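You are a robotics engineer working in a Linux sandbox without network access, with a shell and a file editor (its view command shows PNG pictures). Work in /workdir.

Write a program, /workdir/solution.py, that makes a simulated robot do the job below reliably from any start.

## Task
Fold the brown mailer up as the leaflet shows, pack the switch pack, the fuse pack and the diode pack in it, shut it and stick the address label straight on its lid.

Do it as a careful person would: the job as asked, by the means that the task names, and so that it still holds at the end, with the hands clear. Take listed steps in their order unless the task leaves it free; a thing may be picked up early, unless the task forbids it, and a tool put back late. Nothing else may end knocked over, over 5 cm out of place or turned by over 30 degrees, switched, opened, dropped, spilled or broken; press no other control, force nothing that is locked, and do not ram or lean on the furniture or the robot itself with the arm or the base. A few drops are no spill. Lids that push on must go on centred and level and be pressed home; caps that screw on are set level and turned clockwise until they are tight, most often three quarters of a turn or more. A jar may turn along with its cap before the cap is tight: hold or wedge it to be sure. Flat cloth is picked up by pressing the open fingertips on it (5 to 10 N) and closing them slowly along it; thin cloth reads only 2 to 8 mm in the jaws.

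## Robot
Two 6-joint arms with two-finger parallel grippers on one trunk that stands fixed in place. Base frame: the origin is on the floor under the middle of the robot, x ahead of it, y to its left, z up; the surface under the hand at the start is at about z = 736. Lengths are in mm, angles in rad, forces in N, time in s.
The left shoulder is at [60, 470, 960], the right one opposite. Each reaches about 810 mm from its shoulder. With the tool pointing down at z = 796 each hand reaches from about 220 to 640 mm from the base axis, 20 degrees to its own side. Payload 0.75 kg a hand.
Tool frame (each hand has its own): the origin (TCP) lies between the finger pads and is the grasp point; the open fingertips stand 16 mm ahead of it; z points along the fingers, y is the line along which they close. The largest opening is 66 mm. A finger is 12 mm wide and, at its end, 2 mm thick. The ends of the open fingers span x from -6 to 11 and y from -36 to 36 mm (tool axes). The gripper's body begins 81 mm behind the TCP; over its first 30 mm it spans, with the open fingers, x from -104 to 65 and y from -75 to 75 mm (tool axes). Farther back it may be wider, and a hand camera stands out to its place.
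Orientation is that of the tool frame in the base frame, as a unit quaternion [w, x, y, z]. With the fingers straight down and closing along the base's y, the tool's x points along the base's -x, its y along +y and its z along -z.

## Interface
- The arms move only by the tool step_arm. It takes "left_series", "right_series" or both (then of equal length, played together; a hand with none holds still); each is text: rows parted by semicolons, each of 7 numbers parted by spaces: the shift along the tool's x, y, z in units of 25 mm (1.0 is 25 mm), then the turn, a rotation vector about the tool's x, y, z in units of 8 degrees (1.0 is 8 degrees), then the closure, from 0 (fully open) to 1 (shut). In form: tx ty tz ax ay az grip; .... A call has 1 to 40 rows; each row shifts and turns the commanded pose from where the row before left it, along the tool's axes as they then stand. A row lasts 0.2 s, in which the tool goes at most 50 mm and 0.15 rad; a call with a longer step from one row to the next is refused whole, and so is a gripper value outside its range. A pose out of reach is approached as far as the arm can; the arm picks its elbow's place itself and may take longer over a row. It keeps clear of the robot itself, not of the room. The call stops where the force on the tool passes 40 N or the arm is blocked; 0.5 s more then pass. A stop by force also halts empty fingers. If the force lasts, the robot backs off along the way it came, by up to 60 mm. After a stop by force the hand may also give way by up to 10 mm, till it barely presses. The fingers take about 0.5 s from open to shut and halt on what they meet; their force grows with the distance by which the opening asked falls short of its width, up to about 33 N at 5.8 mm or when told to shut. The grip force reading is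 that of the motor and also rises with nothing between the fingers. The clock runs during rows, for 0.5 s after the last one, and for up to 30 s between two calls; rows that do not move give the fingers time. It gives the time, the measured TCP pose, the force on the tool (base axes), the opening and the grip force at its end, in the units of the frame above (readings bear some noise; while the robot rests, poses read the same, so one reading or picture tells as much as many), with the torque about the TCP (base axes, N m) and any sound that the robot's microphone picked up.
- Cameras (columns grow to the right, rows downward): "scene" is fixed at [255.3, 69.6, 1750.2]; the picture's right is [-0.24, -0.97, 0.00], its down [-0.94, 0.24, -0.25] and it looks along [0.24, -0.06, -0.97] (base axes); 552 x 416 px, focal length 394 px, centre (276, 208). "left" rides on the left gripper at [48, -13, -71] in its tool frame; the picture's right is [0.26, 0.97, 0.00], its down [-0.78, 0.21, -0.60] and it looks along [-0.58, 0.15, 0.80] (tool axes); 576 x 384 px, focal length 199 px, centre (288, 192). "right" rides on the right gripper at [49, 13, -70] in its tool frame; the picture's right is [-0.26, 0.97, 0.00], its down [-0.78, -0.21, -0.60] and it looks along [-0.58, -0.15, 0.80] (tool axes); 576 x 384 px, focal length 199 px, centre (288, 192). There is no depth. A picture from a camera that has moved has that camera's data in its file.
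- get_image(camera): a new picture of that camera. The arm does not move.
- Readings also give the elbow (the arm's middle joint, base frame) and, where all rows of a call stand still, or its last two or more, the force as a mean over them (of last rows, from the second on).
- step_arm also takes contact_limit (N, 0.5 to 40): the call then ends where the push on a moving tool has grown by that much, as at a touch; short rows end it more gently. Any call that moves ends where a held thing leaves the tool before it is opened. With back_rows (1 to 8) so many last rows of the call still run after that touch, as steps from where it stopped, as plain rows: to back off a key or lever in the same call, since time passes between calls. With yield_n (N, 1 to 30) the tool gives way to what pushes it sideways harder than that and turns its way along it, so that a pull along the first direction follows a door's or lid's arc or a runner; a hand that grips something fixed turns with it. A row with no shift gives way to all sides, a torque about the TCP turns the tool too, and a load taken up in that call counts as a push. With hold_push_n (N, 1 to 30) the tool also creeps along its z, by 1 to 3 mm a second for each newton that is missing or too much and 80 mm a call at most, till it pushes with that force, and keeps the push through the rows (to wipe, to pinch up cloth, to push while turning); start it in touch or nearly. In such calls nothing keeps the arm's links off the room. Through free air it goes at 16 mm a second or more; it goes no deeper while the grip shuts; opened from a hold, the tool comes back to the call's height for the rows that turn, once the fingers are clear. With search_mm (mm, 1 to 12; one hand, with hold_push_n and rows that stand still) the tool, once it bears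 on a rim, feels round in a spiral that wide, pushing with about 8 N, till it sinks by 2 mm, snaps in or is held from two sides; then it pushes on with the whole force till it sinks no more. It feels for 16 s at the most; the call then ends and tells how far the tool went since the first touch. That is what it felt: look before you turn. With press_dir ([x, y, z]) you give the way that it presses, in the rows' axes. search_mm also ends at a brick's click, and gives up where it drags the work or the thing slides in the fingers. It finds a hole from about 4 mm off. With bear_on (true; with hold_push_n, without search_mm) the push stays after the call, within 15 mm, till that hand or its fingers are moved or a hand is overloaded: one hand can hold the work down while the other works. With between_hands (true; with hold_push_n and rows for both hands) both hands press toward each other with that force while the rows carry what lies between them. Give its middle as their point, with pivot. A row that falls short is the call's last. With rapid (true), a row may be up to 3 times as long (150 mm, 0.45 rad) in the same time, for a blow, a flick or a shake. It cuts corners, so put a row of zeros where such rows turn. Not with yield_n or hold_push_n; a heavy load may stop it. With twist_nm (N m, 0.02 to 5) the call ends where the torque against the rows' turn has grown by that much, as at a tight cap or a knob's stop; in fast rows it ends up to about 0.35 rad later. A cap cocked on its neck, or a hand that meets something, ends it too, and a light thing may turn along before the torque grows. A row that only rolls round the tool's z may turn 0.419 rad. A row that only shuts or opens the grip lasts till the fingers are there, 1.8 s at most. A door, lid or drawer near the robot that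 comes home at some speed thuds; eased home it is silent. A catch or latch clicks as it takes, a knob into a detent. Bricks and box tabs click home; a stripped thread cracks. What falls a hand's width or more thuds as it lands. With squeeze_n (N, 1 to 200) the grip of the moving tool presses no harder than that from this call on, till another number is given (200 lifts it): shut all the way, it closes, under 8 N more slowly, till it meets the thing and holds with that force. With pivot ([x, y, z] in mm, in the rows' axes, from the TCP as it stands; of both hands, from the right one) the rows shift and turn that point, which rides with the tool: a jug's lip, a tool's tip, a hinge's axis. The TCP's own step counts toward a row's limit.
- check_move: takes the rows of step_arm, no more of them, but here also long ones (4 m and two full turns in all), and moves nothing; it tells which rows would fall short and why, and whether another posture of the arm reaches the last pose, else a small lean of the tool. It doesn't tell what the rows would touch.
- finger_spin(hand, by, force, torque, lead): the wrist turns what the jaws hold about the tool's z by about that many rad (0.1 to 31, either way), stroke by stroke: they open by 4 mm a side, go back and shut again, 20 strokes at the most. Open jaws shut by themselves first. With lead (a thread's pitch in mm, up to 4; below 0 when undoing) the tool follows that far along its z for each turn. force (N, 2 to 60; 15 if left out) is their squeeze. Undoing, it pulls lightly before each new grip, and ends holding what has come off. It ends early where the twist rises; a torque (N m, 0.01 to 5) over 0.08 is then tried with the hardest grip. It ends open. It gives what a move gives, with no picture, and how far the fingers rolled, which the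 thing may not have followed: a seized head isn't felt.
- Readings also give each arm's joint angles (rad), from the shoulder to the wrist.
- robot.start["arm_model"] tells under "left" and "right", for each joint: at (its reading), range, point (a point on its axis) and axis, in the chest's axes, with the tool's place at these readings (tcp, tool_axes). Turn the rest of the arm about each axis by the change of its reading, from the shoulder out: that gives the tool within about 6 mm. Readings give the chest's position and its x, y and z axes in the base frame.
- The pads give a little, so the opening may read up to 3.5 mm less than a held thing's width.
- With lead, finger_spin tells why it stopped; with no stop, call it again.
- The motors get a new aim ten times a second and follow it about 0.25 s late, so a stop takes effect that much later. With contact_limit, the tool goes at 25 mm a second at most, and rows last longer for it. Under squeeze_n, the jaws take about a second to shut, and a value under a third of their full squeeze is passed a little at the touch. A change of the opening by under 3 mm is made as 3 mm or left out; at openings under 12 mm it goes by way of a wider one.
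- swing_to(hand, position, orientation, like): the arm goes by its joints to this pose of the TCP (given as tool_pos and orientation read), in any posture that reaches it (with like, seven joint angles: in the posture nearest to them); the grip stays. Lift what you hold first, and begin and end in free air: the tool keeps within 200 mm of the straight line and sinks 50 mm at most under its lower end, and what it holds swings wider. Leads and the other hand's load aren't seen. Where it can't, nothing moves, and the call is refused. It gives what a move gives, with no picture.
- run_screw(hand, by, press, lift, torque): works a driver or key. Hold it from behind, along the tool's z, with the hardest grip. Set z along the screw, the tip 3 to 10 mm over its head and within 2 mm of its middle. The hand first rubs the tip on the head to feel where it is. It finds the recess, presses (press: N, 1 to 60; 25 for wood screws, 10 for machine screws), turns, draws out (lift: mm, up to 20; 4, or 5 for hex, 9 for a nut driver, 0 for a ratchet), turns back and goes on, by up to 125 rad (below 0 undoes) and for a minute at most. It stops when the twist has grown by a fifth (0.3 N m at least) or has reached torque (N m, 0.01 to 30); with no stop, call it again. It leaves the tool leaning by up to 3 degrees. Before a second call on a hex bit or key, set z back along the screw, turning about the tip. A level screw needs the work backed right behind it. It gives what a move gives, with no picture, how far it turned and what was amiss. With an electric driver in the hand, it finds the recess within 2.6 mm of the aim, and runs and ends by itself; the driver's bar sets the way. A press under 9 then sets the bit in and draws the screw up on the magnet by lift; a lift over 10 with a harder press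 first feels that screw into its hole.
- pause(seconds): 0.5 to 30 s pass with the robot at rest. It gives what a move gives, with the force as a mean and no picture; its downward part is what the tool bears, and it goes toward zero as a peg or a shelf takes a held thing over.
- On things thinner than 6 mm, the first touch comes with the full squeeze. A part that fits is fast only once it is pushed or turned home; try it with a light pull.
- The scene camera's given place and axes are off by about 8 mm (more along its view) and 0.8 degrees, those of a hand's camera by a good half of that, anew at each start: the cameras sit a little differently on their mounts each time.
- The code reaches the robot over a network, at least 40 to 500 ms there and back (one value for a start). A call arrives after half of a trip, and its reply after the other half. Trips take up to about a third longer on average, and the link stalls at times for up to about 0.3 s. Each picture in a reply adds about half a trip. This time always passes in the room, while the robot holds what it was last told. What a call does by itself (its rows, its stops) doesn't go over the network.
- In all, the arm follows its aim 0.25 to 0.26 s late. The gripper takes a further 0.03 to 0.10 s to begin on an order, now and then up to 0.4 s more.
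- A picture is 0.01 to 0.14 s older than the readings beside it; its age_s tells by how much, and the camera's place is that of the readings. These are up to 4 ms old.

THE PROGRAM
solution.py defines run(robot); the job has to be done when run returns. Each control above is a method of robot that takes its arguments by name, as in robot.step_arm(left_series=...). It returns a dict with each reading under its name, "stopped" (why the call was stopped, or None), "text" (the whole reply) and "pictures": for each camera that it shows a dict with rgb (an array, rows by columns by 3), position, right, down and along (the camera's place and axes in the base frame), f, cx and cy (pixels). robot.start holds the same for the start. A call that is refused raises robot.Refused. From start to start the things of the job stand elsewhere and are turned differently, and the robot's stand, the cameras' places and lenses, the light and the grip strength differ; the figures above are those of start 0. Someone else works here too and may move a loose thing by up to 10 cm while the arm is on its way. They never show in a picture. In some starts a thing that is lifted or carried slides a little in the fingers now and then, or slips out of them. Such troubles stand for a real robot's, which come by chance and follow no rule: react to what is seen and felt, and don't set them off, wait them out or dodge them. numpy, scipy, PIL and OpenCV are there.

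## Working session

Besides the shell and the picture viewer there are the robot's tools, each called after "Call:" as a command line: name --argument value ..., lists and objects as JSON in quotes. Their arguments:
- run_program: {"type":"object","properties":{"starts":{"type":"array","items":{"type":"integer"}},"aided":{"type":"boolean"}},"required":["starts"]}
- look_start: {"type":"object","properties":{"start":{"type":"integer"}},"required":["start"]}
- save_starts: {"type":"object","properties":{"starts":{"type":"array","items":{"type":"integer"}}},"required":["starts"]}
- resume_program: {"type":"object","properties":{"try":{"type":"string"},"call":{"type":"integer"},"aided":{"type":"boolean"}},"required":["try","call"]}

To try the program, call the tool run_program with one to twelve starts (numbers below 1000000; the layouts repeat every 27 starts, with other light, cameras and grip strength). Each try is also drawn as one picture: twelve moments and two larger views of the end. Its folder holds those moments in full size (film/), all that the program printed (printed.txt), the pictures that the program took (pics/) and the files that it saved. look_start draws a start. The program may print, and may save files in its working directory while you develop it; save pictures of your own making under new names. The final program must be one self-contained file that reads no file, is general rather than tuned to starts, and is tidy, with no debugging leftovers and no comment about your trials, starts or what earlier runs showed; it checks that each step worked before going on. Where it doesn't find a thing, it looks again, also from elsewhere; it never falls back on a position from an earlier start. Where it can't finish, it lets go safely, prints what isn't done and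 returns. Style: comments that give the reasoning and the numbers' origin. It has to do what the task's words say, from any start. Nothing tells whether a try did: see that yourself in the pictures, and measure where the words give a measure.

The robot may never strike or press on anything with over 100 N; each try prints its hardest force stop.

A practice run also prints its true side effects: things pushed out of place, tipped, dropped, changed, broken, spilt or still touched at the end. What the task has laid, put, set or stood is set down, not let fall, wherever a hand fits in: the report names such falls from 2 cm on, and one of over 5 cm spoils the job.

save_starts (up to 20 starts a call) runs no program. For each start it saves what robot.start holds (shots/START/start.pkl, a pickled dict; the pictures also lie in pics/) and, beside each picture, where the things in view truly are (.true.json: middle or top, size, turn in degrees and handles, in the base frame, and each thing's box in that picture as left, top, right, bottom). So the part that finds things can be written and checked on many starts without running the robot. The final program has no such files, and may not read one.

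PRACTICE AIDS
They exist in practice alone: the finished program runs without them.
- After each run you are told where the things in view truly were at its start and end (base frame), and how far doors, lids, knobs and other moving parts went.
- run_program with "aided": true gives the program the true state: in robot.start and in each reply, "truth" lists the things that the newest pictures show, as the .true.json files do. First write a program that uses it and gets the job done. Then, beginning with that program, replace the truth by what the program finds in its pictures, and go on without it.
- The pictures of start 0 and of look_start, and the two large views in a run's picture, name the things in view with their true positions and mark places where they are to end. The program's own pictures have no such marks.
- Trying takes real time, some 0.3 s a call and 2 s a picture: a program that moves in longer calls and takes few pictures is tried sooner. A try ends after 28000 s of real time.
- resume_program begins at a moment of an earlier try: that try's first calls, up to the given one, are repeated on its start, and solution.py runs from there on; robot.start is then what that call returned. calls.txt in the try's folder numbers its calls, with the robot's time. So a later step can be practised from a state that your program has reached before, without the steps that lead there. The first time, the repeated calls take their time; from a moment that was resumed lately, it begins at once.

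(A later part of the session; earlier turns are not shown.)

```bash
cd /workdir && python3 - <<'E'
import sys; sys.path.insert(0,'dev')
from ed import sub
sub('35','''    def command(self, row):''','''    def torques(self, link, point, force):
        """What a force at this point of a link (6: the tool) does to the joints, in N m."""
        frames = np.array(link_frames(self.shoulder, self.q))
        moments = np.cross(apply(frames[link], point) - frames[:6, :3, 3], force) / 1000
        return dot(rotate(frames[:6], JOINT_AXES), moments) * (np.arange(6) <= link)

    def command(self, row):''')
s=open('src/35_arms.py').read()
a=s.index("        frames = link_frames(self.shoulder, row.q)\n"); b=s.index("        # Pressing down takes")
s=s[:a]+'''        load = sum(self.torques(link, place * Z, -weight * Z) for link, place, weight in WEIGHTS)
        effort = self.torques(6, TIP, row.push)
'''+s[b:]
open('src/35_arms.py','w').write(s)
sub('35','''    def view(self, arm=None):''','''    def balance(self, *arms):
        """With the fingertips pressed on something: bring the push that the three big joints give to what was asked."""
        for arm in arms:
            lacking = arm.torques(6, TIP, arm.push + arm.reading('wrist_force')) / STIFFNESS
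            arm.trim[:3] += np.clip(lacking[:3], -0.03, 0.03)
        self.move(*[Path(arm).wait() for arm in arms])

    def view(self, arm=None):''')
sub('dev/x_pry.py','''rig.move(Path(arm).line(D,15).wait(.6,push=-force*Z).wait(gap''','''rig.move(Path(arm).line(D,15).wait(.6,push=-force*Z)); o.append(fm(b,arm)); rig.balance(arm); o.append(fm(b,arm))
        rig.move(Path(arm).wait(gap''')
sub('dev/x_pry.py',"for name in ('front wall','tuck','right inner wall','left inner wall'):","for name in ('front wall','front wall','right front ear','right back ear','right wing'):")
sub('dev/x_pry.py',"((7,18,8.5,6),(5,20,12,4),(5,20,12,4,70))","((7,18,8.5,6),(5,20,10,4),(5,20,10,4,70))")
sub('dev/x_pry.py',"trial(b,name,(25,-25),*a)","trial(b,name,(25,-25) if 'wall' in name else [-hinge_axis(name)[1]*np.sign(PANELS[name].hinge[1])*(2 if 'ear' in name else -11)],*a)")
E
N=3 ./go.sh x_pry
```

```text
116 246s RBe R@[87,81,3] az-90 el90 r180 5 20 10 4 [-7.  8.  3.] [-7.  8.  3.] [g66.1 s0 z0.6 F[-7,8,3] a0.0] [g66.1 s0 z12.4 F[-7,8,3] a0.0]
124 266s RBe R@[87,81,3] az-90 el70 r360 5 20 10 4 [-7.  8.  3.] [-7.  8.  3.] [g66.1 s0 z2.2 F[-7,8,3] a0.0] [g66.1 s0 z14.0 F[-7,8,3] a0.0]
132 281s Rw R@[79,174,3] az-90 el70 r360 5 20 10 4 [-7.  8.  3.] [-7.  8.  3.] [g66.1 s0 z2.1 F[-7,8,3] a0.0] [g66.1 s0 z14.4 F[-7,8,3] a0.0]
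```

Call:
resume_program --try "039_start0" --call 52 --aided true

```text
start 0: the program crashed; ended at 367 s after 121 calls; force stops 0; side effects: none; picture: runs/043_start0/film.png
truly, at the start (base frame, mm): brown mailer middle [406.0, -111.0, 738.0], turned -129.0 degrees; switch pack middle [404.0, 105.0, 744.0], turned 122.0 degrees; brown mailer inside top [410.0, -113.0, 739.0], turned -129.0 degrees; fuse pack middle [424.0, 185.0, 744.0], turned -158.0 degrees; diode pack middle [598.0, 109.0, 744.0], turned -28.0 degrees; address label middle [674.0, 129.0, 812.0], turned -113.0 degrees; brown mailer right front ear middle [279.0, -139.0, 738.0], turned to -0.0 degrees (shut 90.0, open 0.0); brown mailer front wall middle [342.0, -59.0, 738.0], turned to 0.0 degrees (shut 90.0, open 0.0); brown mailer right outer wall middle [334.0, -200.0, 738.0], turned to -0.0 degrees (shut 90.0, open 0.0); brown mailer right wall top middle [312.0, -228.0, 738.0], turned to -0.0 degrees (shut 90.0, open 0.0); brown mailer left front ear middle [407.0, 20.0, 738.0], turned to -0.0 degrees (shut 90.0, open 0.0); brown mailer right inner wall middle [291.0, -254.0, 738.0], turned to -0.0 degrees (shut 90.0, open 0.0); brown mailer right back ear middle [405.0, -242.0, 738.0], turned to 0.0 degrees (shut 90.0, open 0.0); brown mailer back wall middle [471.0, -163.0, 738.0], turned to -0.0 degrees (shut 90.0, open 0.0); brown mailer left outer wall middle [479.0, -21.0, 738.0], turned to -0.0 degrees (shut 90.0, open 0.0); brown mailer left wall top middle [501.0, 6.0, 738.0], turned to -0.0 degrees (shut 90.0, open 0.0)
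truly, at the end (base frame, mm): brown mailer middle [402.0, -133.0, 738.0], turned -130.0 degrees; switch pack middle [404.0, 105.0, 744.0], turned 122.0 degrees; brown mailer inside top [405.0, -135.0, 739.0], turned -130.0 degrees; fuse pack middle [424.0, 185.0, 744.0], turned -158.0 degrees; diode pack middle [598.0, 109.0, 744.0], turned -28.0 degrees; address label middle [674.0, 129.0, 812.0], turned -113.0 degrees; brown mailer right lid wing middle [465.0, -312.0, 738.0], turned to -0.0 degrees (shut 90.0, open 0.0); brown mailer right back ear middle [397.0, -264.0, 738.0], turned to 0.1 degrees (shut 90.0, open 0.0); brown mailer lid middle [527.0, -239.0, 738.0], turned to -0.0 degrees (shut 90.0, open 0.0); brown mailer tuck flap middle [586.0, -290.0, 738.0], turned to 0.1 degrees (shut 90.0, open 0.0); brown mailer back wall middle [465.0, -187.0, 738.0], turned to -0.0 degrees (shut 90.0, open 0.0); brown mailer right outer wall middle [327.0, -220.0, 738.0], turned to -0.0 degrees (shut 90.0, open 0.0); brown mailer right wall top middle [304.0, -247.0, 738.0], turned to -0.0 degrees (shut 90.0, open 0.0); brown mailer right inner wall middle [282.0, -272.0, 738.0], turned to 0.0 degrees (shut 90.0, open 0.0); brown mailer left lid wing middle [588.0, -167.0, 738.0], turned to 0.0 degrees (shut 90.0, open 0.0); brown mailer left back ear middle [530.0, -108.0, 738.0], turned to 0.0 degrees (shut 90.0, open 0.0)
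truly, parts that move: brown mailer right front ear turns from 90 (shut) to 0 (open) degrees: -0 at the start, -0 to -0 on the way, 0 at the end; brown mailer front wall turns from 90 (shut) to 0 (open) degrees: 0 at the start, -0.1 to 10 on the way, -0 at the end; brown mailer right outer wall turns from 90 (shut) to 0 (open) degrees: -0 at the start, -0 to 0.1 on the way, -0 at the end; brown mailer right wall top turns from 90 (shut) to 0 (open) degrees: -0 at the start, -0 to -0 on the way, -0 at the end; brown mailer left front ear turns from 90 (shut) to 0 (open) degrees: -0 at the start, -0 to 0.4 on the way, 0.4 at the end; brown mailer right inner wall turns from 90 (shut) to 0 (open) degrees: -0 at the start, -0 to -0 on the way, 0 at the end; brown mailer right back ear turns from 90 (shut) to 0 (open) degrees: 0 at the start, -0.1 to 10.8 on the way, 0.1 at the end; brown mailer back wall turns from 90 (shut) to 0 (open) degrees: -0 at the start, -0 to -0 on the way, -0 at the end
test
```

```bash
cd /workdir && W=200 ./lg.sh
```

```text
== 043_start0
63 145s F R@[-25,-58,3] az-180 el90 r360 7 18 8.5 6 [ 2. -1. 13.] [-4. -0. 17.] [g55.5 s6 z0.9 F[-12,-8,20] a0.0] [g47.1 s0 z10.5 F[-8,-5,14] a0.0]
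74 167s F R@[-25,-58,3] az-180 el90 r360 5 20 10 4 [-13.  -1.  18.] [19.  4. 13.] [g53.6 s9 z1.3 F[9,-2,12] a0.0] [g49.4 s0 z10.6 F[-12,-5,8] a0.0]
85 191s F R@[-25,-58,3] az-0 el70 r180 5 20 10 4 [-4. -2. 17.] [ 4.  2. 19.] [g54.7 s8 z2.9 F[-2,-5,18] a0.0] [g50.5 s0 z11.8 F[-10,-5,10] a0.0]
101 220s F R@[-25,-58,3] az-180 el90 r360 7 18 8.5 6 [-15.  -1.  12.] [-9. -2. 12.] [g54.7 s8 z0.7 F[-6,-5,13] a0.0] [g54.0 s7 z12.2 F[-9,-6,12] a10.0]
117 249s F R@[-25,-58,3] az-180 el90 r360 5 20 10 4 [-13.  -1.  21.] [14.  1. 14.] [g54.7 s9 z0.8 F[6,-3,14] a0.0] [g50.9 s0 z10.7 F[-4,-2,3] a0.0]
128 269s F R@[-25,-58,3] az-0 el70 r180 5 20 10 4 [-12.  -3.  17.] [ 8.  2. 15.] [g51.3 s8 z2.8 F[14,-3,17] a0.0] [g48.6 s0 z12.2 F[-9,-4,7] a0.0]
138 293s RBe R@[87,81,3] az-90 el90 r180 7 18 8.5 6 [-3.  1. 16.] [ 6. -2. 16.] [g38.4 s8 z2.5 F[1,1,12] a-0.0] [g38.4 s8 z11.3 F[16,-3,11] a10.8]
148 313s RBe R@[87,81,3] az-90 el90 r180 5 20 10 4 [-3.  2. 17.] [ 4. -1. 17.] [g41.4 s9 z1.9 F[-2,-1,14] a0.0] [g41.4 s9 z10.7 F[10,-2,11] a10.7]
161 344s RBe R@[87,81,3] az-90 el70 r360 5 20 10 4 [ 8. -3. 17.] [-1.  0. 23.] [g41.4 s8 z2.6 F[-3,3,18] a0.0] [g33.4 s1 z10.0 F[3,1,16] a-0.0]
173 367s Rw R@[79,174,3] az-90 el70 r360 5 20 10 4 [-1.  1. 15.] [ 3. -3. 21.] [g46.7 s8 z2.4 F[4,-3,21] a0.0] [g46.7 s8 z12.1 F[9,1,15] a9.4]
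states
```

```bash
cd /workdir && python3 - <<'E'
import sys; sys.path.insert(0,'dev')
s=open('src/35_arms.py').read()
a=s.index("    def balance("); b=s.index("    def view(self, arm=None):")
open('src/35_arms.py','w').write(s[:a]+s[b:])
E
cat > dev/x_pry.py <<'E'
def trial(b,name,along,force,squeeze,P,tilts=(-2.5,-1,1,3,5,7,10)):
    rig=b.rig; st=prying(b.shape,name,along,20)
    c,parts=cast_task(b.room,rig.arms,Task([st]),b.mailer.pose)
    if not parts: return
    part,=parts; b.approach(parts); arm=part.arm; out=rotate(b.mailer.pose,PANELS[name].outward); f=part.stroke.ways.finger[part.way]
    hover,down,up,*_=b.keys(part)
    D=lambda t:turn(rotate(b.mailer.pose,hinge_axis(name)),t+2.5,apply(down.tool,fingertip(-f,down.gap)))@down.tool
    rig.move(Path(arm).wait(.4,gap=50).wait(gap=down.gap).line(shift(7*Z)@D(tilts[0]),40)); rig.settle(arm,within=1.3); o=[]
    def rec():
        g=arm.reading('gripper_width'); h=tipm(b,arm,-f,g); e=tipm(b,arm,f,g); Q=PANELS[name]; a=SPY.angles()[name]
        tau=(backward(arm.shoulder,arm.sent)-backward(arm.shoulder,arm.reported())+SAG*sum(arm.torques(l,p*Z,-w*Z) for l,p,w in WEIGHTS))*STIFFNESS
        J=np.array([arm.torques(6,TIP,v) for v in b.mailer.pose[:3,:3].T]).T
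        F=np.linalg.lstsq(J,tau,rcond=None)[0]
        o.append(f"g{g:.1f} s{arm.reading('grip_force'):.0f} x{h[0]:.1f},{e[0]:.1f} r{e[2]-a*1.096:.1f} F{F.round().astype(int).tolist()} a{a:.1f}|".replace(', ',','))
        return a
    try:
        rig.move(Path(arm).line(D(tilts[0]),15).wait(.6,push=-force*Z))
        down=down._replace(tool=shift(apply(arm.tool(),fingertip(-f,down.gap))-apply(down.tool,fingertip(-f,down.gap)))@down.tool); arm.trim[:3]=0
        rig.move(Path(arm).line(D(tilts[0]),15).wait(gap=35).wait(1.2,push=-force*Z-P*out),squeeze_n=squeeze); rec()
        for t in tilts[1:]:
            rig.move(Path(arm).line(D(t),10,fingertip(f,down.gap)))
            if rec()<.2: break
        rig.move(Path(arm).line(D(0),60,fingertip(f,down.gap)))
    except Setback: o.append('stop')
    rig.move(Path(arm).wait(push=NO_PUSH).by(6*Z,20,gap=OPEN).line(hover.tool),squeeze_n=200)
    log(wstr(part),force,squeeze,P,*o)
def main(robot):
    b=begin(robot,Handler)
    if Bench.look.__closure__: Bench.look=Bench.look.__closure__[0].cell_contents
    for a in(((25,),20,10,0),((25,),20,6,0),((25,),20,16,0),((-25,),20,10,0),((-55,),20,10,0),((25,),26,10,0),((25,),12,6,0)):
            try: trial(b,'front wall',*a)
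            except Setback as e: log(e)
E
N=1 ./go.sh x_pry
```

```text
87 185s R@[-25,-58,3] az-180 el90 r360 12 6 0 g66.1 s0 x-25.0,-25.0 r0.3 F[3,1,-2] a0.0| g66.1 s0 x-25.0,-25.0 r1.9 F[3,1,-2] a0.0|
```

Call:
resume_program --try "039_start0" --call 52 --aided true

```text
start 0: the program crashed; ended at 232 s after 55 calls; force stops 0; side effects: none; picture: runs/044_start0/film.png
truly, at the start (base frame, mm): brown mailer middle [406.0, -111.0, 738.0], turned -129.0 degrees; switch pack middle [404.0, 105.0, 744.0], turned 122.0 degrees; brown mailer inside top [410.0, -113.0, 739.0], turned -129.0 degrees; fuse pack middle [424.0, 185.0, 744.0], turned -158.0 degrees; diode pack middle [598.0, 109.0, 744.0], turned -28.0 degrees; address label middle [674.0, 129.0, 812.0], turned -113.0 degrees; brown mailer right front ear middle [279.0, -139.0, 738.0], turned to -0.0 degrees (shut 90.0, open 0.0); brown mailer front wall middle [342.0, -59.0, 738.0], turned to 0.0 degrees (shut 90.0, open 0.0); brown mailer right outer wall middle [334.0, -200.0, 738.0], turned to -0.0 degrees (shut 90.0, open 0.0); brown mailer right wall top middle [312.0, -228.0, 738.0], turned to -0.0 degrees (shut 90.0, open 0.0); brown mailer left front ear middle [407.0, 20.0, 738.0], turned to -0.0 degrees (shut 90.0, open 0.0); brown mailer right inner wall middle [291.0, -254.0, 738.0], turned to -0.0 degrees (shut 90.0, open 0.0); brown mailer right back ear middle [405.0, -242.0, 738.0], turned to 0.0 degrees (shut 90.0, open 0.0); brown mailer back wall middle [471.0, -163.0, 738.0], turned to -0.0 degrees (shut 90.0, open 0.0); brown mailer left outer wall middle [479.0, -21.0, 738.0], turned to -0.0 degrees (shut 90.0, open 0.0); brown mailer left wall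 top middle [501.0, 6.0, 738.0], turned to -0.0 degrees (shut 90.0, open 0.0)
truly, at the end (base frame, mm): brown mailer middle [399.0, -110.0, 738.0], turned -127.0 degrees; switch pack middle [404.0, 105.0, 744.0], turned 122.0 degrees; brown mailer inside top [402.0, -113.0, 739.0], turned -127.0 degrees; fuse pack middle [424.0, 185.0, 744.0], turned -158.0 degrees; diode pack middle [598.0, 109.0, 744.0], turned -28.0 degrees; address label middle [674.0, 129.0, 812.0], turned -113.0 degrees; brown mailer front wall middle [333.0, -60.0, 738.0], turned to -0.0 degrees (shut 90.0, open 0.0); brown mailer left front ear middle [396.0, 21.0, 738.0], turned to 0.1 degrees (shut 90.0, open 0.0); brown mailer left outer wall middle [468.0, -18.0, 738.0], turned to 0.0 degrees (shut 90.0, open 0.0); brown mailer right front ear middle [272.0, -143.0, 738.0], turned to 0.1 degrees (shut 90.0, open 0.0); brown mailer left wall top middle [489.0, 9.0, 738.0], turned to 0.0 degrees (shut 90.0, open 0.0); brown mailer right outer wall middle [330.0, -202.0, 738.0], turned to 0.0 degrees (shut 90.0, open 0.0); brown mailer back wall middle [465.0, -160.0, 738.0], turned to -0.0 degrees (shut 90.0, open 0.0); brown mailer left inner wall middle [510.0, 37.0, 738.0], turned to 0.0 degrees (shut 90.0, open 0.0); brown mailer left back ear middle [526.0, -77.0, 738.0], turned to 0.0 degrees (shut 90.0, open 0.0); brown mailer right wall top middle [309.0, -230.0, 738.0], turned to -0.0 degrees (shut 90.0, open 0.0)
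truly, parts that move: brown mailer right front ear turns from 90 (shut) to 0 (open) degrees: -0 at the start, -0 to 0.1 on the way, 0.1 at the end; brown mailer front wall turns from 90 (shut) to 0 (open) degrees: 0 at the start, 0 to 5.1 on the way, -0 at the end; brown mailer right outer wall turns from 90 (shut) to 0 (open) degrees: -0 at the start, -0 to 0.1 on the way, 0 at the end; brown mailer right wall top turns from 90 (shut) to 0 (open) degrees: -0 at the start, -0 to -0 on the way, -0 at the end; brown mailer left front ear turns from 90 (shut) to 0 (open) degrees: -0 at the start, -0 to 0.1 on the way, 0.1 at the end; brown mailer right inner wall turns from 90 (shut) to 0 (open) degrees: -0 at the start, -0 to -0 on the way, -0 at the end; brown mailer right back ear turns from 90 (shut) to 0 (open) degrees: 0 at the start, 0 to 0 on the way, 0 at the end; brown mailer back wall turns from 90 (shut) to 0 (open) degrees: -0 at the start, -0.1 to -0 on the way, -0 at the end
test
```

```bash
cd /workdir && W=500 ./lg.sh
```

```text
== 044_start0
66 148s R@[-25,-58,3] az-180 el90 r360 20 10 0 g54.3 s9 x-26.1,-25.9 r0.9 F[-4,1,-22] a-0.0| g54.3 s9 x-26.1,-25.8 r0.9 F[-1,1,-18] a1.1| g54.3 s9 x-25.9,-25.6 r1.0 F[-2,1,-19] a3.1| g54.3 s9 x-26.0,-25.8 r0.7 F[0,1,-18] a5.1| g40.7 s0 x-25.3,-25.1 r6.8 F[-2,-2,-18] a0.0|
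75 168s R@[-25,-58,3] az-180 el90 r360 20 6 0 g55.5 s4 x-24.5,-24.4 r1.0 F[0,-1,-19] a0.0| g55.5 s4 x-24.6,-24.4 r2.4 F[0,1,-18] a0.0|
84 185s R@[-25,-58,3] az-0 el70 r180 20 16 0 g36.9 s6 x-24.9,-24.5 r3.3 F[-5,4,-21] a0.0| g36.9 s6 x-24.6,-23.9 r4.1 F[-4,4,-20] a0.0|
95 208s R@[-25,-58,3] az-180 el90 r360 26 10 0 g54.3 s9 x-25.2,-25.0 r0.8 F[-6,-1,-32] a0.0| g53.6 s10 x-24.4,-23.8 r1.6 F[0,1,-21] a0.7| g38.0 s2 x-23.8,-23.4 r3.7 F[-1,-3,-22] a0.0|
107 232s R@[-25,-58,3] az-0 el70 r180 12 6 0 g53.6 s4 x-31.0,-30.3 r2.9 F[-4,-1,-16] a0.0| g53.6 s4 x-31.1,-30.3 r3.9 F[1,1,-8] a0.0|
states
```

```bash
cd /workdir && cat > dev/x_pry.py <<'E'
def trial(b,name,along,inset,force,squeeze,P,t0=-2.0):
    rig=b.rig; st=prying(b.shape,name,along,20)
    st.ways.cost[st.ways.axes[:,2,2]>-.99]+=20
    c,parts=cast_task(b.room,rig.arms,Task([st]),b.mailer.pose)
    if not parts: return
    part,=parts; b.approach(parts); arm=part.arm; out=rotate(b.mailer.pose,PANELS[name].outward); f=part.stroke.ways.finger[part.way]
    hover,down,up,*_=[k._replace(tool=shift(-out*(7-inset)/2)@k.tool,gap=k.gap+7-inset) for k in b.keys(part)]
    D=lambda t:turn(rotate(b.mailer.pose,hinge_axis(name)),t+2.5,apply(down.tool,fingertip(-f,down.gap)))@down.tool
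    rig.move(Path(arm).wait(.4,gap=down.gap-8).wait(gap=down.gap).line(shift(7*Z)@D(t0),40)); rig.settle(arm,within=1.3); o=[]
    def rec():
        g=arm.reading('gripper_width'); h=tipm(b,arm,-f,g); e=tipm(b,arm,f,g); Q=PANELS[name]; a=SPY.angles()[name]
        tau=(backward(arm.shoulder,arm.sent)-backward(arm.shoulder,arm.reported())+SAG*sum(arm.torques(l,p*Z,-w*Z) for l,p,w in WEIGHTS))*STIFFNESS
        J=np.array([arm.torques(6,TIP,v) for v in b.mailer.pose[:3,:3].T]).T
        F=np.linalg.lstsq(J,tau,rcond=None)[0]
        o.append(f"g{g:.1f} s{arm.reading('grip_force'):.0f} r{e[2]-h[2]+3-a*g/57.3:.1f} F{F.round().astype(int).tolist()} a{a:.1f}|".replace(', ',','))
        return a
    try:
        rig.move(Path(arm).line(D(t0),15).wait(.6,push=-force*Z))
        down=down._replace(tool=shift(apply(arm.tool(),fingertip(-f,down.gap))-apply(down.tool,fingertip(-f,down.gap)))@down.tool); arm.trim[:3]=0
        rig.move(Path(arm).line(D(t0),15).wait(gap=35).wait(1.2,push=-force*Z-P*out),squeeze_n=squeeze); rec()
        for t in (3,12,20):
            rig.move(Path(arm).line(D(t),12,fingertip(f,down.gap)))
            if rec()<t-4 : break
        rig.move(Path(arm).line(D(0),60,fingertip(f,down.gap)))
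    except Setback: o.append('stop')
    rig.move(Path(arm).wait(push=NO_PUSH).by(6*Z,20,gap=OPEN).line(hover.tool),squeeze_n=200)
    log(wstr(part),inset,force,squeeze,P,*o)
def main(robot):
    b=begin(robot,Handler)
    if Bench.look.__closure__: Bench.look=Bench.look.__closure__[0].cell_contents
    for a in((7,20,16,0),(12,20,16,0),(4,20,10,0),(4,20,16,6),(7,20,10,8),(7,20,20,8),(12,20,16,8),(4,12,10,4)):
            try: trial(b,'front wall',(25,-25,55,-55),*a)
            except Setback as e: log(e)
E
N=1 ./go.sh x_pry
```

```text
116 244s R@[-55,-58,3] az-180 el90 r360 4 12 10 4 g66.1 s0 r0.7 F[3,1,-2] a0.0| g66.1 s0 r6.5 F[3,1,-2] a0.0| g66.1 s0 r16.7 F[3,1,-2] a0.0|
```

Call:
resume_program --try "039_start0" --call 52 --aided true

```text
start 0: the program crashed; ended at 315 s after 100 calls; force stops 0; side effects: none; picture: runs/045_start0/film.png
truly, at the start (base frame, mm): brown mailer middle [406.0, -111.0, 738.0], turned -129.0 degrees; switch pack middle [404.0, 105.0, 744.0], turned 122.0 degrees; brown mailer inside top [410.0, -113.0, 739.0], turned -129.0 degrees; fuse pack middle [424.0, 185.0, 744.0], turned -158.0 degrees; diode pack middle [598.0, 109.0, 744.0], turned -28.0 degrees; address label middle [674.0, 129.0, 812.0], turned -113.0 degrees; brown mailer right front ear middle [279.0, -139.0, 738.0], turned to -0.0 degrees (shut 90.0, open 0.0); brown mailer front wall middle [342.0, -59.0, 738.0], turned to 0.0 degrees (shut 90.0, open 0.0); brown mailer right outer wall middle [334.0, -200.0, 738.0], turned to -0.0 degrees (shut 90.0, open 0.0); brown mailer right wall top middle [312.0, -228.0, 738.0], turned to -0.0 degrees (shut 90.0, open 0.0); brown mailer left front ear middle [407.0, 20.0, 738.0],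 turned to -0.0 degrees (shut 90.0, open 0.0); brown mailer right inner wall middle [291.0, -254.0, 738.0], turned to -0.0 degrees (shut 90.0, open 0.0); brown mailer right back ear middle [405.0, -242.0, 738.0], turned to 0.0 degrees (shut 90.0, open 0.0); brown mailer back wall middle [471.0, -163.0, 738.0], turned to -0.0 degrees (shut 90.0, open 0.0); brown mailer left outer wall middle [479.0, -21.0, 738.0], turned to -0.0 degrees (shut 90.0, open 0.0); brown mailer left wall top middle [501.0, 6.0, 738.0], turned to -0.0 degrees (shut 90.0, open 0.0)
truly, at the end (base frame, mm): brown mailer middle [414.0, -133.0, 738.0], turned -125.0 degrees; switch pack middle [404.0, 105.0, 744.0], turned 122.0 degrees; brown mailer inside top [417.0, -135.0, 739.0], turned -125.0 degrees; fuse pack middle [424.0, 185.0, 744.0], turned -158.0 degrees; diode pack middle [598.0, 109.0, 744.0], turned -28.0 degrees; address label middle [674.0, 129.0, 812.0], turned -113.0 degrees; brown mailer left front ear middle [407.0, -2.0, 738.0], turned to 0.5 degrees (shut 90.0, open 0.0); brown mailer front wall middle [347.0, -85.0, 738.0], turned to -0.0 degrees (shut 90.0, open 0.0); brown mailer left outer wall middle [481.0, -39.0, 738.0], turned to 0.0 degrees (shut 90.0, open 0.0); brown mailer left wall top middle [501.0, -10.0, 738.0], turned to -0.0 degrees (shut 90.0, open 0.0); brown mailer left inner wall middle [521.0, 17.0, 738.0], turned to 0.0 degrees (shut 90.0, open 0.0); brown mailer right front ear middle [288.0, -169.0, 738.0], turned to 0.1 degrees (shut 90.0, open 0.0); brown mailer left back ear middle [540.0, -96.0, 738.0], turned to 0.0 degrees (shut 90.0, open 0.0); brown mailer back wall middle [482.0, -181.0, 738.0], turned to 0.0 degrees (shut 90.0,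 open 0.0); brown mailer right outer wall middle [347.0, -226.0, 738.0], turned to 0.0 degrees (shut 90.0, open 0.0); brown mailer right wall top middle [327.0, -255.0, 738.0], turned to 0.0 degrees (shut 90.0, open 0.0)
truly, parts that move: brown mailer right front ear turns from 90 (shut) to 0 (open) degrees: -0 at the start, -0 to 0.1 on the way, 0.1 at the end; brown mailer front wall turns from 90 (shut) to 0 (open) degrees: 0 at the start, -0.2 to 4.5 on the way, -0 at the end; brown mailer right outer wall turns from 90 (shut) to 0 (open) degrees: -0 at the start, -0 to 0.1 on the way, 0 at the end; brown mailer right wall top turns from 90 (shut) to 0 (open) degrees: -0 at the start, -0 to -0 on the way, 0 at the end; brown mailer left front ear turns from 90 (shut) to 0 (open) degrees: -0 at the start, -0 to 0.5 on the way, 0.5 at the end; brown mailer right inner wall turns from 90 (shut) to 0 (open) degrees: -0 at the start, -0 to -0 on the way, -0 at the end; brown mailer right back ear turns from 90 (shut) to 0 (open) degrees: 0 at the start, 0 to 0 on the way, 0 at the end; brown mailer back wall turns from 90 (shut) to 0 (open) degrees: -0 at the start, -0 to -0 on the way, 0 at the end
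test
```

```bash
cd /workdir && W=500 ./lg.sh
```

```text
== 045_start0
62 144s R@[-55,-58,3] az-180 el90 r360 7 20 16 0 g53.6 s14 r0.9 F[-3,-1,-22] a0.0| g53.6 s14 r1.1 F[1,1,-17] a4.5| g35.3 s0 r9.9 F[0,-1,-17] a0.0|
73 167s R@[-55,-58,3] az-180 el90 r360 12 20 16 0 g49.8 s13 r1.2 F[-2,-1,-22] a0.0| g48.3 s16 r3.0 F[1,1,-18] a2.5| g35.0 s0 r9.8 F[2,-1,-17] a0.0|
89 196s R@[-55,-58,3] az-180 el90 r360 4 20 10 0 g58.9 s8 r0.7 F[-7,0,-24] a0.0| g58.9 s8 r0.8 F[-4,1,-20] a4.5| g43.3 s0 r11.6 F[-2,-2,-19] a0.0|
100 219s R@[-55,-58,3] az-180 el90 r360 4 20 16 6 g54.7 s13 r0.8 F[-3,3,-20] a0.1| g35.0 s0 r4.4 F[-2,3,-18] a0.0| g34.6 s0 r9.7 F[-3,2,-19] a0.0|
116 249s R@[-55,-58,3] az-180 el90 r360 7 20 10 8 g55.1 s9 r0.9 F[-2,4,-19] a-0.0| g37.2 s0 r4.5 F[-2,5,-18] a0.0| g35.0 s0 r9.7 F[-2,4,-20] a0.0|
126 267s R@[-55,-58,3] az-180 el90 r360 7 20 20 8 g35.7 s2 r1.7 F[-4,8,-21] a-0.0| g33.8 s0 r4.5 F[-1,8,-18] a-0.0| g33.8 s0 r9.6 F[-3,5,-20] a0.0|
137 286s R@[-55,-58,3] az-180 el90 r360 12 20 16 8 g36.5 s4 r1.7 F[-7,8,-24] a-0.0| g33.8 s0 r4.5 F[-5,8,-20] a0.0| g33.8 s0 r9.6 F[-10,5,-25] a-0.0|
152 314s R@[-55,-58,3] az-180 el90 r360 4 12 10 4 g51.3 s8 r1.1 F[-4,4,-16] a0.1| g36.1 s0 r4.7 F[3,2,-6] a0.0| g36.1 s0 r10.1 F[-8,2,-17] a0.0|
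states
```

```bash
cd /workdir && python3 - <<'E'
import sys; sys.path.insert(0,'dev')
from ed import sub
f='dev/x_pry.py'
sub(f,'P,t0=-2.0):','P,yaw=0,lean=0,speed=12,t0=-2.2):')
sub(f,"    D=lambda t:","""    c=apply(down.tool,fingertip(f,down.gap)); down=down._replace(tool=shift(4.75*abs(sind(lean))*Z+4.75*abs(sind(yaw))*out)@turn(Z,yaw,c)@turn(out,lean,c)@down.tool)
    D=lambda t:""")
sub(f,"wait(gap=35)","wait(gap=down.gap-(12 if squeeze<99 else 5))")
sub(f,"for t in (3,12,20):","for t in (3,12,20)[speed>20:]:")
sub(f,"line(D(t),12,","line(D(t),speed,")
sub(f,"log(wstr(part),inset,force,squeeze,P,*o)","log(wstr(part)[:6],inset,force,squeeze,P,yaw,lean,speed,*o)")
s=open(f).read(); a=s.index("    for a in(("); b=s.index("\n",a)
s=s[:a]+"    for a in((5,18,10,0,10),(5,18,10,0,-10),(5,18,10,0,0,6),(5,18,10,0,0,-6),(5,18,10,0,0,0,60),(3,9,6,0),(5,18,200,0),(5,18,10,-4),(5,18,10,0,20),(5,18,10,0,-3)):"+s[b:]
open(f,'w').write(s)
E
N=1 ./go.sh x_pry
```

```text
131 274s R@[-55 5 18 10 0 -3 0 12 g66.1 s0 r0.5 F[3,1,-2] a0.0| g66.1 s0 r6.5 F[3,1,-2] a0.0| g66.1 s0 r16.7 F[3,1,-2] a0.0|
```

Call:
resume_program --try "039_start0" --call 52 --aided true

```text
start 0: the program crashed; ended at 359 s after 118 calls; force stops 0; side effects: none; picture: runs/046_start0/film.png
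truly, at the start (base frame, mm): brown mailer middle [406.0, -111.0, 738.0], turned -129.0 degrees; switch pack middle [404.0, 105.0, 744.0], turned 122.0 degrees; brown mailer inside top [410.0, -113.0, 739.0], turned -129.0 degrees; fuse pack middle [424.0, 185.0, 744.0], turned -158.0 degrees; diode pack middle [598.0, 109.0, 744.0], turned -28.0 degrees; address label middle [674.0, 129.0, 812.0], turned -113.0 degrees; brown mailer right front ear middle [279.0, -139.0, 738.0], turned to -0.0 degrees (shut 90.0, open 0.0); brown mailer front wall middle [342.0, -59.0, 738.0], turned to 0.0 degrees (shut 90.0, open 0.0); brown mailer right outer wall middle [334.0, -200.0, 738.0], turned to -0.0 degrees (shut 90.0, open 0.0); brown mailer right wall top middle [312.0, -228.0, 738.0], turned to -0.0 degrees (shut 90.0, open 0.0); brown mailer left front ear middle [407.0, 20.0, 738.0], turned to -0.0 degrees (shut 90.0, open 0.0); brown mailer right inner wall middle [291.0, -254.0, 738.0], turned to -0.0 degrees (shut 90.0, open 0.0); brown mailer right back ear middle [405.0, -242.0, 738.0], turned to 0.0 degrees (shut 90.0, open 0.0); brown mailer back wall middle [471.0, -163.0, 738.0], turned to -0.0 degrees (shut 90.0, open 0.0); brown mailer left outer wall middle [479.0, -21.0, 738.0], turned to -0.0 degrees (shut 90.0, open 0.0); brown mailer left wall top middle [501.0, 6.0, 738.0], turned to -0.0 degrees (shut 90.0, open 0.0)
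truly, at the end (base frame, mm): brown mailer middle [385.0, -103.0, 738.0], turned -124.0 degrees; switch pack middle [404.0, 105.0, 744.0], turned 122.0 degrees; brown mailer inside top [388.0, -105.0, 739.0], turned -124.0 degrees; fuse pack middle [424.0, 185.0, 744.0], turned -158.0 degrees; diode pack middle [598.0, 109.0, 744.0], turned -28.0 degrees; address label middle [674.0, 129.0, 812.0], turned -113.0 degrees; brown mailer left front ear middle [374.0, 27.0, 738.0], turned to 0.2 degrees (shut 90.0, open 0.0); brown mailer front wall middle [316.0, -57.0, 738.0], turned to -0.0 degrees (shut 90.0, open 0.0); brown mailer left outer wall middle [449.0, -8.0, 738.0], turned to -0.0 degrees (shut 90.0, open 0.0); brown mailer left wall top middle [468.0, 21.0, 738.0], turned to -0.0 degrees (shut 90.0, open 0.0); brown mailer left inner wall middle [487.0, 49.0, 738.0], turned to 0.0 degrees (shut 90.0, open 0.0); brown mailer right front ear middle [260.0, -143.0, 738.0], turned to 0.0 degrees (shut 90.0, open 0.0); brown mailer left back ear middle [510.0, -64.0, 738.0], turned to 0.0 degrees (shut 90.0, open 0.0); brown mailer back wall middle [454.0, -150.0, 738.0], turned to -0.0 degrees (shut 90.0, open 0.0); brown mailer right outer wall middle [321.0, -199.0, 738.0], turned to 0.0 degrees (shut 90.0, open 0.0); brown mailer right wall top middle [301.0, -228.0, 738.0], turned to 0.0 degrees (shut 90.0, open 0.0)
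truly, parts that move: brown mailer right front ear turns from 90 (shut) to 0 (open) degrees: -0 at the start, -0 to -0 on the way, 0 at the end; brown mailer front wall turns from 90 (shut) to 0 (open) degrees: 0 at the start, -0.5 to 14.1 on the way, -0 at the end; brown mailer right outer wall turns from 90 (shut) to 0 (open) degrees: -0 at the start, -0 to -0 on the way, 0 at the end; brown mailer right wall top turns from 90 (shut) to 0 (open) degrees: -0 at the start, -0 to -0 on the way, 0 at the end; brown mailer left front ear turns from 90 (shut) to 0 (open) degrees: -0 at the start, -0 to 0.2 on the way, 0.2 at the end; brown mailer right inner wall turns from 90 (shut) to 0 (open) degrees: -0 at the start, -0 to -0 on the way, -0 at the end; brown mailer right back ear turns from 90 (shut) to 0 (open) degrees: 0 at the start, 0 to 0 on the way, 0 at the end; brown mailer back wall turns from 90 (shut) to 0 (open) degrees: -0 at the start, -0 to 0.1 on the way, -0 at the end
test
```

```bash
cd /workdir && W=500 ./lg.sh
```

```text
== 046_start0
64 146s R@[-55 5 18 10 0 10 0 12 g57.4 s9 r0.6 F[-1,0,-17] a0.0| g57.4 s9 r1.4 F[-1,0,-17] a4.0| g49.0 s0 r12.5 F[1,0,-16] a0.0|
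75 169s R@[-55 5 18 10 0 -10 0 12 g55.9 s8 r0.7 F[-4,-1,-19] a0.0| g47.9 s0 r5.0 F[-2,-1,-17] a0.0| g47.5 s0 r12.1 F[1,-1,-16] a0.0|
85 191s R@[-55 5 18 10 0 0 6 12 g54.0 s8 r1.0 F[-1,0,-17] a0.0| g48.3 s0 r5.4 F[0,0,-17] a0.0| g48.3 s0 r12.8 F[2,0,-15] a0.0|
97 216s R@[-55 5 18 10 0 0 -6 12 g57.4 s9 r0.5 F[-2,0,-19] a0.0| g57.4 s9 r0.5 F[1,1,-15] a4.8| g57.4 s8 r0.5 F[2,0,-17] a14.0| g47.9 s0 r19.0 F[-5,-2,-19] a0.0|
110 241s R@[-55 5 18 10 0 0 0 60 g57.8 s9 r0.3 F[1,0,-16] a0.0| g57.8 s9 r0.3 F[4,1,-15] a14.1| g48.3 s0 r19.1 F[-1,-1,-17] a0.0|
122 266s R@[-55 3 9 6 0 0 0 12 g60.4 s4 r0.7 F[-5,0,-15] a0.0| g60.4 s6 r1.0 F[0,0,-4] a5.0| g52.4 s0 r14.4 F[0,0,-7] a-0.5|
134 286s R@[-55 5 18 200 0 0 0 12 g55.5 s1 r0.8 F[-6,-2,-21] a0.0| g55.1 s0 r5.5 F[-2,0,-17] a0.0| g54.7 s0 r14.1 F[2,0,-16] a0.0|
144 308s R@[-55 5 18 10 -4 0 0 12 g53.6 s10 r0.9 F[-1,-4,-18] a0.0| g48.3 s1 r5.5 F[-1,-3,-17] a0.0| g47.9 s0 r12.6 F[3,-2,-15] a0.0|
154 330s R@[-55 5 18 10 0 20 0 12 g53.2 s9 r1.0 F[-4,-1,-20] a0.0| g49.8 s0 r5.1 F[-1,0,-17] a0.0| g49.4 s0 r12.4 F[1,0,-16] a0.0|
170 359s R@[-55 5 18 10 0 -3 0 12 g58.1 s10 r0.3 F[2,1,-15] a0.0| g58.1 s9 r0.5 F[2,1,-15] a4.8| g48.3 s0 r12.8 F[-2,-1,-18] a0.0|
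states
```

```bash
cd /workdir && python3 - <<'E'
import sys; sys.path.insert(0,'dev')
from ed import sub
f='dev/x_pry.py'
sub(f,'t0=-2.2):','t0=-1.9):')
sub(f,".wait(1.2,push=-force*Z-P*out),squeeze_n=squeeze); rec()",""".wait(1.2),squeeze_n=9)
        rig.move(Path(arm).line(D(0),12,fingertip(f,down.gap))); rec()
        rig.move(Path(arm).wait(1.2,push=-force*Z-P*out),squeeze_n=squeeze); rec()""")
sub(f,"for t in (3,12,20)[speed>20:]:","for t in (6,11,16):")
sub(f,"log(wstr(part)[:6],inset,force,squeeze,P,yaw,lean,speed,*o)","log(wstr(part)[:6],inset,force,squeeze,P,*o)")
sub(f," F{F.round().astype(int).tolist()}"," F{F[1]:.0f},{F[2]:.0f}")
s=open(f).read(); a=s.index("    for a in(("); b=s.index("\n",a)
s=s[:a]+"    for a in((5,18,14,0),(5,18,20,0),(5,18,30,0),(5,18,9,8),(5,18,14,8),(5,18,20,8),(5,12,14,4),(5,12,20,4)):"+s[b:]
open(f,'w').write(s)
E
N=1 ./go.sh x_pry
```

```text
124 255s R@[-55 5 12 20 4 g66.1 s0 r3.0 F1,-2 a0.0| g66.1 s0 r3.0 F1,-2 a0.0| g66.1 s0 r9.9 F1,-2 a0.0|
```

Call:
resume_program --try "039_start0" --call 52 --aided true

```text
start 0: the program crashed; ended at 323 s after 103 calls; force stops 0; side effects: none; picture: runs/047_start0/film.png
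truly, at the start (base frame, mm): brown mailer middle [406.0, -111.0, 738.0], turned -129.0 degrees; switch pack middle [404.0, 105.0, 744.0], turned 122.0 degrees; brown mailer inside top [410.0, -113.0, 739.0], turned -129.0 degrees; fuse pack middle [424.0, 185.0, 744.0], turned -158.0 degrees; diode pack middle [598.0, 109.0, 744.0], turned -28.0 degrees; address label middle [674.0, 129.0, 812.0], turned -113.0 degrees; brown mailer right front ear middle [279.0, -139.0, 738.0], turned to -0.0 degrees (shut 90.0, open 0.0); brown mailer front wall middle [342.0, -59.0, 738.0], turned to 0.0 degrees (shut 90.0, open 0.0); brown mailer right outer wall middle [334.0, -200.0, 738.0], turned to -0.0 degrees (shut 90.0, open 0.0); brown mailer right wall top middle [312.0, -228.0, 738.0], turned to -0.0 degrees (shut 90.0, open 0.0); brown mailer left front ear middle [407.0, 20.0, 738.0], turned to -0.0 degrees (shut 90.0, open 0.0); brown mailer right inner wall middle [291.0, -254.0, 738.0], turned to -0.0 degrees (shut 90.0, open 0.0); brown mailer right back ear middle [405.0, -242.0, 738.0], turned to 0.0 degrees (shut 90.0, open 0.0); brown mailer back wall middle [471.0, -163.0, 738.0], turned to -0.0 degrees (shut 90.0, open 0.0); brown mailer left outer wall middle [479.0, -21.0, 738.0], turned to -0.0 degrees (shut 90.0, open 0.0); brown mailer left wall top middle [501.0, 6.0, 738.0], turned to -0.0 degrees (shut 90.0, open 0.0)
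truly, at the end (base frame, mm): brown mailer middle [417.0, -139.0, 738.0], turned -129.0 degrees; switch pack middle [404.0, 105.0, 744.0], turned 122.0 degrees; brown mailer inside top [420.0, -142.0, 739.0], turned -129.0 degrees; fuse pack middle [424.0, 185.0, 744.0], turned -158.0 degrees; diode pack middle [598.0, 109.0, 744.0], turned -28.0 degrees; address label middle [674.0, 129.0, 812.0], turned -113.0 degrees; brown mailer left front ear middle [418.0, -8.0, 738.0], turned to 1.3 degrees (shut 90.0, open 0.0); brown mailer front wall middle [353.0, -87.0, 738.0], turned to -0.0 degrees (shut 90.0, open 0.0); brown mailer left outer wall middle [489.0, -50.0, 738.0], turned to -0.0 degrees (shut 90.0, open 0.0); brown mailer left wall top middle [511.0, -22.0, 738.0], turned to -0.0 degrees (shut 90.0, open 0.0); brown mailer left inner wall middle [533.0, 4.0, 738.0], turned to -0.0 degrees (shut 90.0, open 0.0); brown mailer right front ear middle [289.0, -168.0, 738.0], turned to 0.0 degrees (shut 90.0, open 0.0); brown mailer left back ear middle [545.0, -111.0, 738.0], turned to 0.0 degrees (shut 90.0, open 0.0); brown mailer back wall middle [482.0, -191.0, 738.0], turned to -0.0 degrees (shut 90.0, open 0.0); brown mailer right outer wall middle [345.0, -229.0, 738.0], turned to -0.0 degrees (shut 90.0, open 0.0); brown mailer right wall top middle [323.0, -256.0, 738.0], turned to 0.0 degrees (shut 90.0, open 0.0)
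truly, parts that move: brown mailer right front ear turns from 90 (shut) to 0 (open) degrees: -0 at the start, -0 to -0 on the way, 0 at the end; brown mailer front wall turns from 90 (shut) to 0 (open) degrees: 0 at the start, -0.1 to 7.2 on the way, -0 at the end; brown mailer right outer wall turns from 90 (shut) to 0 (open) degrees: -0 at the start, -0 to -0 on the way, -0 at the end; brown mailer right wall top turns from 90 (shut) to 0 (open) degrees: -0 at the start, -0 to -0 on the way, 0 at the end; brown mailer left front ear turns from 90 (shut) to 0 (open) degrees: -0 at the start, -0 to 1.4 on the way, 1.3 at the end; brown mailer right inner wall turns from 90 (shut) to 0 (open) degrees: -0 at the start, -0 to -0 on the way, -0 at the end; brown mailer right back ear turns from 90 (shut) to 0 (open) degrees: 0 at the start, 0 to 0 on the way, 0 at the end; brown mailer back wall turns from 90 (shut) to 0 (open) degrees: -0 at the start, -0.1 to -0 on the way, -0 at the end
test
```

```bash
cd /workdir && W=500 ./lg.sh
```

```text
== 047_start0
65 148s R@[-55 5 18 14 0 g55.1 s9 r1.2 F0,-18 a1.6| g55.1 s13 r1.1 F0,-18 a1.7| g55.1 s12 r1.2 F1,-18 a7.2| g47.9 s0 r11.8 F-0,-17 a0.0|
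77 172s R@[-55 5 18 20 0 g59.3 s6 r0.8 F1,-18 a1.4| g52.4 s13 r1.1 F1,-19 a2.0| g48.3 s0 r7.7 F1,-17 a0.0|
94 202s R@[-55 5 18 30 0 g56.6 s8 r0.8 F1,-15 a1.6| g52.1 s13 r1.0 F1,-16 a1.9| g47.9 s0 r7.6 F1,-16 a0.0|
106 226s R@[-55 5 18 9 8 g55.9 s8 r1.3 F1,-18 a1.3| g55.1 s6 r2.7 F5,-19 a0.0| g54.7 s10 r2.9 F5,-19 a5.2| g51.7 s0 r11.6 F5,-18 a0.3|
117 249s R@[-55 5 18 14 8 g57.0 s8 r1.1 F0,-19 a1.6| g48.6 s2 r3.0 F8,-21 a-0.0| g46.7 s0 r7.5 F8,-19 a0.0|
130 274s R@[-55 5 18 20 8 g58.1 s9 r0.8 F1,-17 a1.9| g47.9 s0 r3.0 F9,-20 a-0.0| g46.7 s0 r7.3 F7,-18 a0.0|
142 298s R@[-55 5 12 14 4 g52.8 s6 r2.7 F1,-10 a0.0| g48.6 s0 r2.9 F1,-14 a-0.0| g48.3 s0 r7.5 F1,-10 a0.0|
155 323s R@[-55 5 12 20 4 g55.1 s6 r1.1 F1,-9 a1.7| g49.0 s1 r2.9 F1,-11 a0.0| g48.6 s0 r7.7 F1,-8 a0.0|
states
```

```bash
cd /workdir && cat > dev/x_pry.py <<'E'
def trial(b,name,along,inset,force,squeeze,P,t0=-1.9):
    rig=b.rig; st=prying(b.shape,name,along,35)
    c,parts=cast_task(b.room,rig.arms,Task([st]),b.mailer.pose)
    if not parts: return True
    part,=parts; b.approach(parts); arm=part.arm; out=rotate(b.mailer.pose,PANELS[name].outward); f=part.stroke.ways.finger[part.way]
    hover,down,up,*_=[k._replace(tool=shift(-out*(7-inset)/2)@k.tool,gap=k.gap+7-inset) for k in b.keys(part)]
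    t0*=58/down.gap
    D=lambda t:turn(rotate(b.mailer.pose,hinge_axis(name)),t+2.5,apply(down.tool,fingertip(-f,down.gap)))@down.tool
    rig.move(Path(arm).wait(.4,gap=down.gap-8).wait(gap=down.gap).line(shift(7*Z)@D(t0),40)); rig.settle(arm,within=1.3); o=[]
    def rec():
        g=arm.reading('gripper_width'); h=tipm(b,arm,-f,g); e=tipm(b,arm,f,g); Q=PANELS[name]; a=SPY.angles().get(name,-9)
        o.append(f"g{g:.1f} s{arm.reading('grip_force'):.0f} a{a:.0f}|")
        return g>down.gap-10
    ok=False
    try:
        rig.move(Path(arm).line(D(t0),15).wait(.6,push=-force*Z))
        down=down._replace(tool=shift(apply(arm.tool(),fingertip(-f,down.gap))-apply(down.tool,fingertip(-f,down.gap)))@down.tool); arm.trim[:3]=0
        rig.move(Path(arm).line(D(t0),15).wait(gap=down.gap-12).wait(1.2,push=-force*Z-P*out),squeeze_n=squeeze); rec()
        for t in (10,21,32):
            rig.move(Path(arm).line(D(t),25,fingertip(f,down.gap)))
            if not rec(): rig.move(Path(arm).line(D(0),60,fingertip(f,down.gap))); break
        else: ok=True
    except Setback: o.append('stop')
    b.lift_off(arm,gap=OPEN)
    log(SHORT[name],wstr(part),f'{down.gap-2.5:.1f}',*o,f"{SPY.angles().get(name,-9):.0f}")
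    return ok
def main(robot):
    b=begin(robot,Handler)
    if Bench.look.__closure__: Bench.look=Bench.look.__closure__[0].cell_contents
    for name in ['front wall','tuck']+[f'{s} {n}' for n in('inner wall','wing','front ear','back ear') for s in SIDES]:
        along=(25,-25) if 'wall' in name or name=='tuck' else [-hinge_axis(name)[1]*np.sign(PANELS[name].hinge[1])*(2 if 'ear' in name else -11)]
        if 'front ear' in name and SPY.angles()['front wall']>3: continue
        for k in range(2):
            try:
                if trial(b,name,along,5,18,9,0): break
            except Setback as e: log(e)
E
N=1 ./go.sh x_pry
```

```text
108 249s RBe R@[87,81,3] az-90 el90 r360 42.5 g66.1 s0 a0| g66.1 s0 a0| g66.1 s0 a0| g66.1 s0 a0| 0
```

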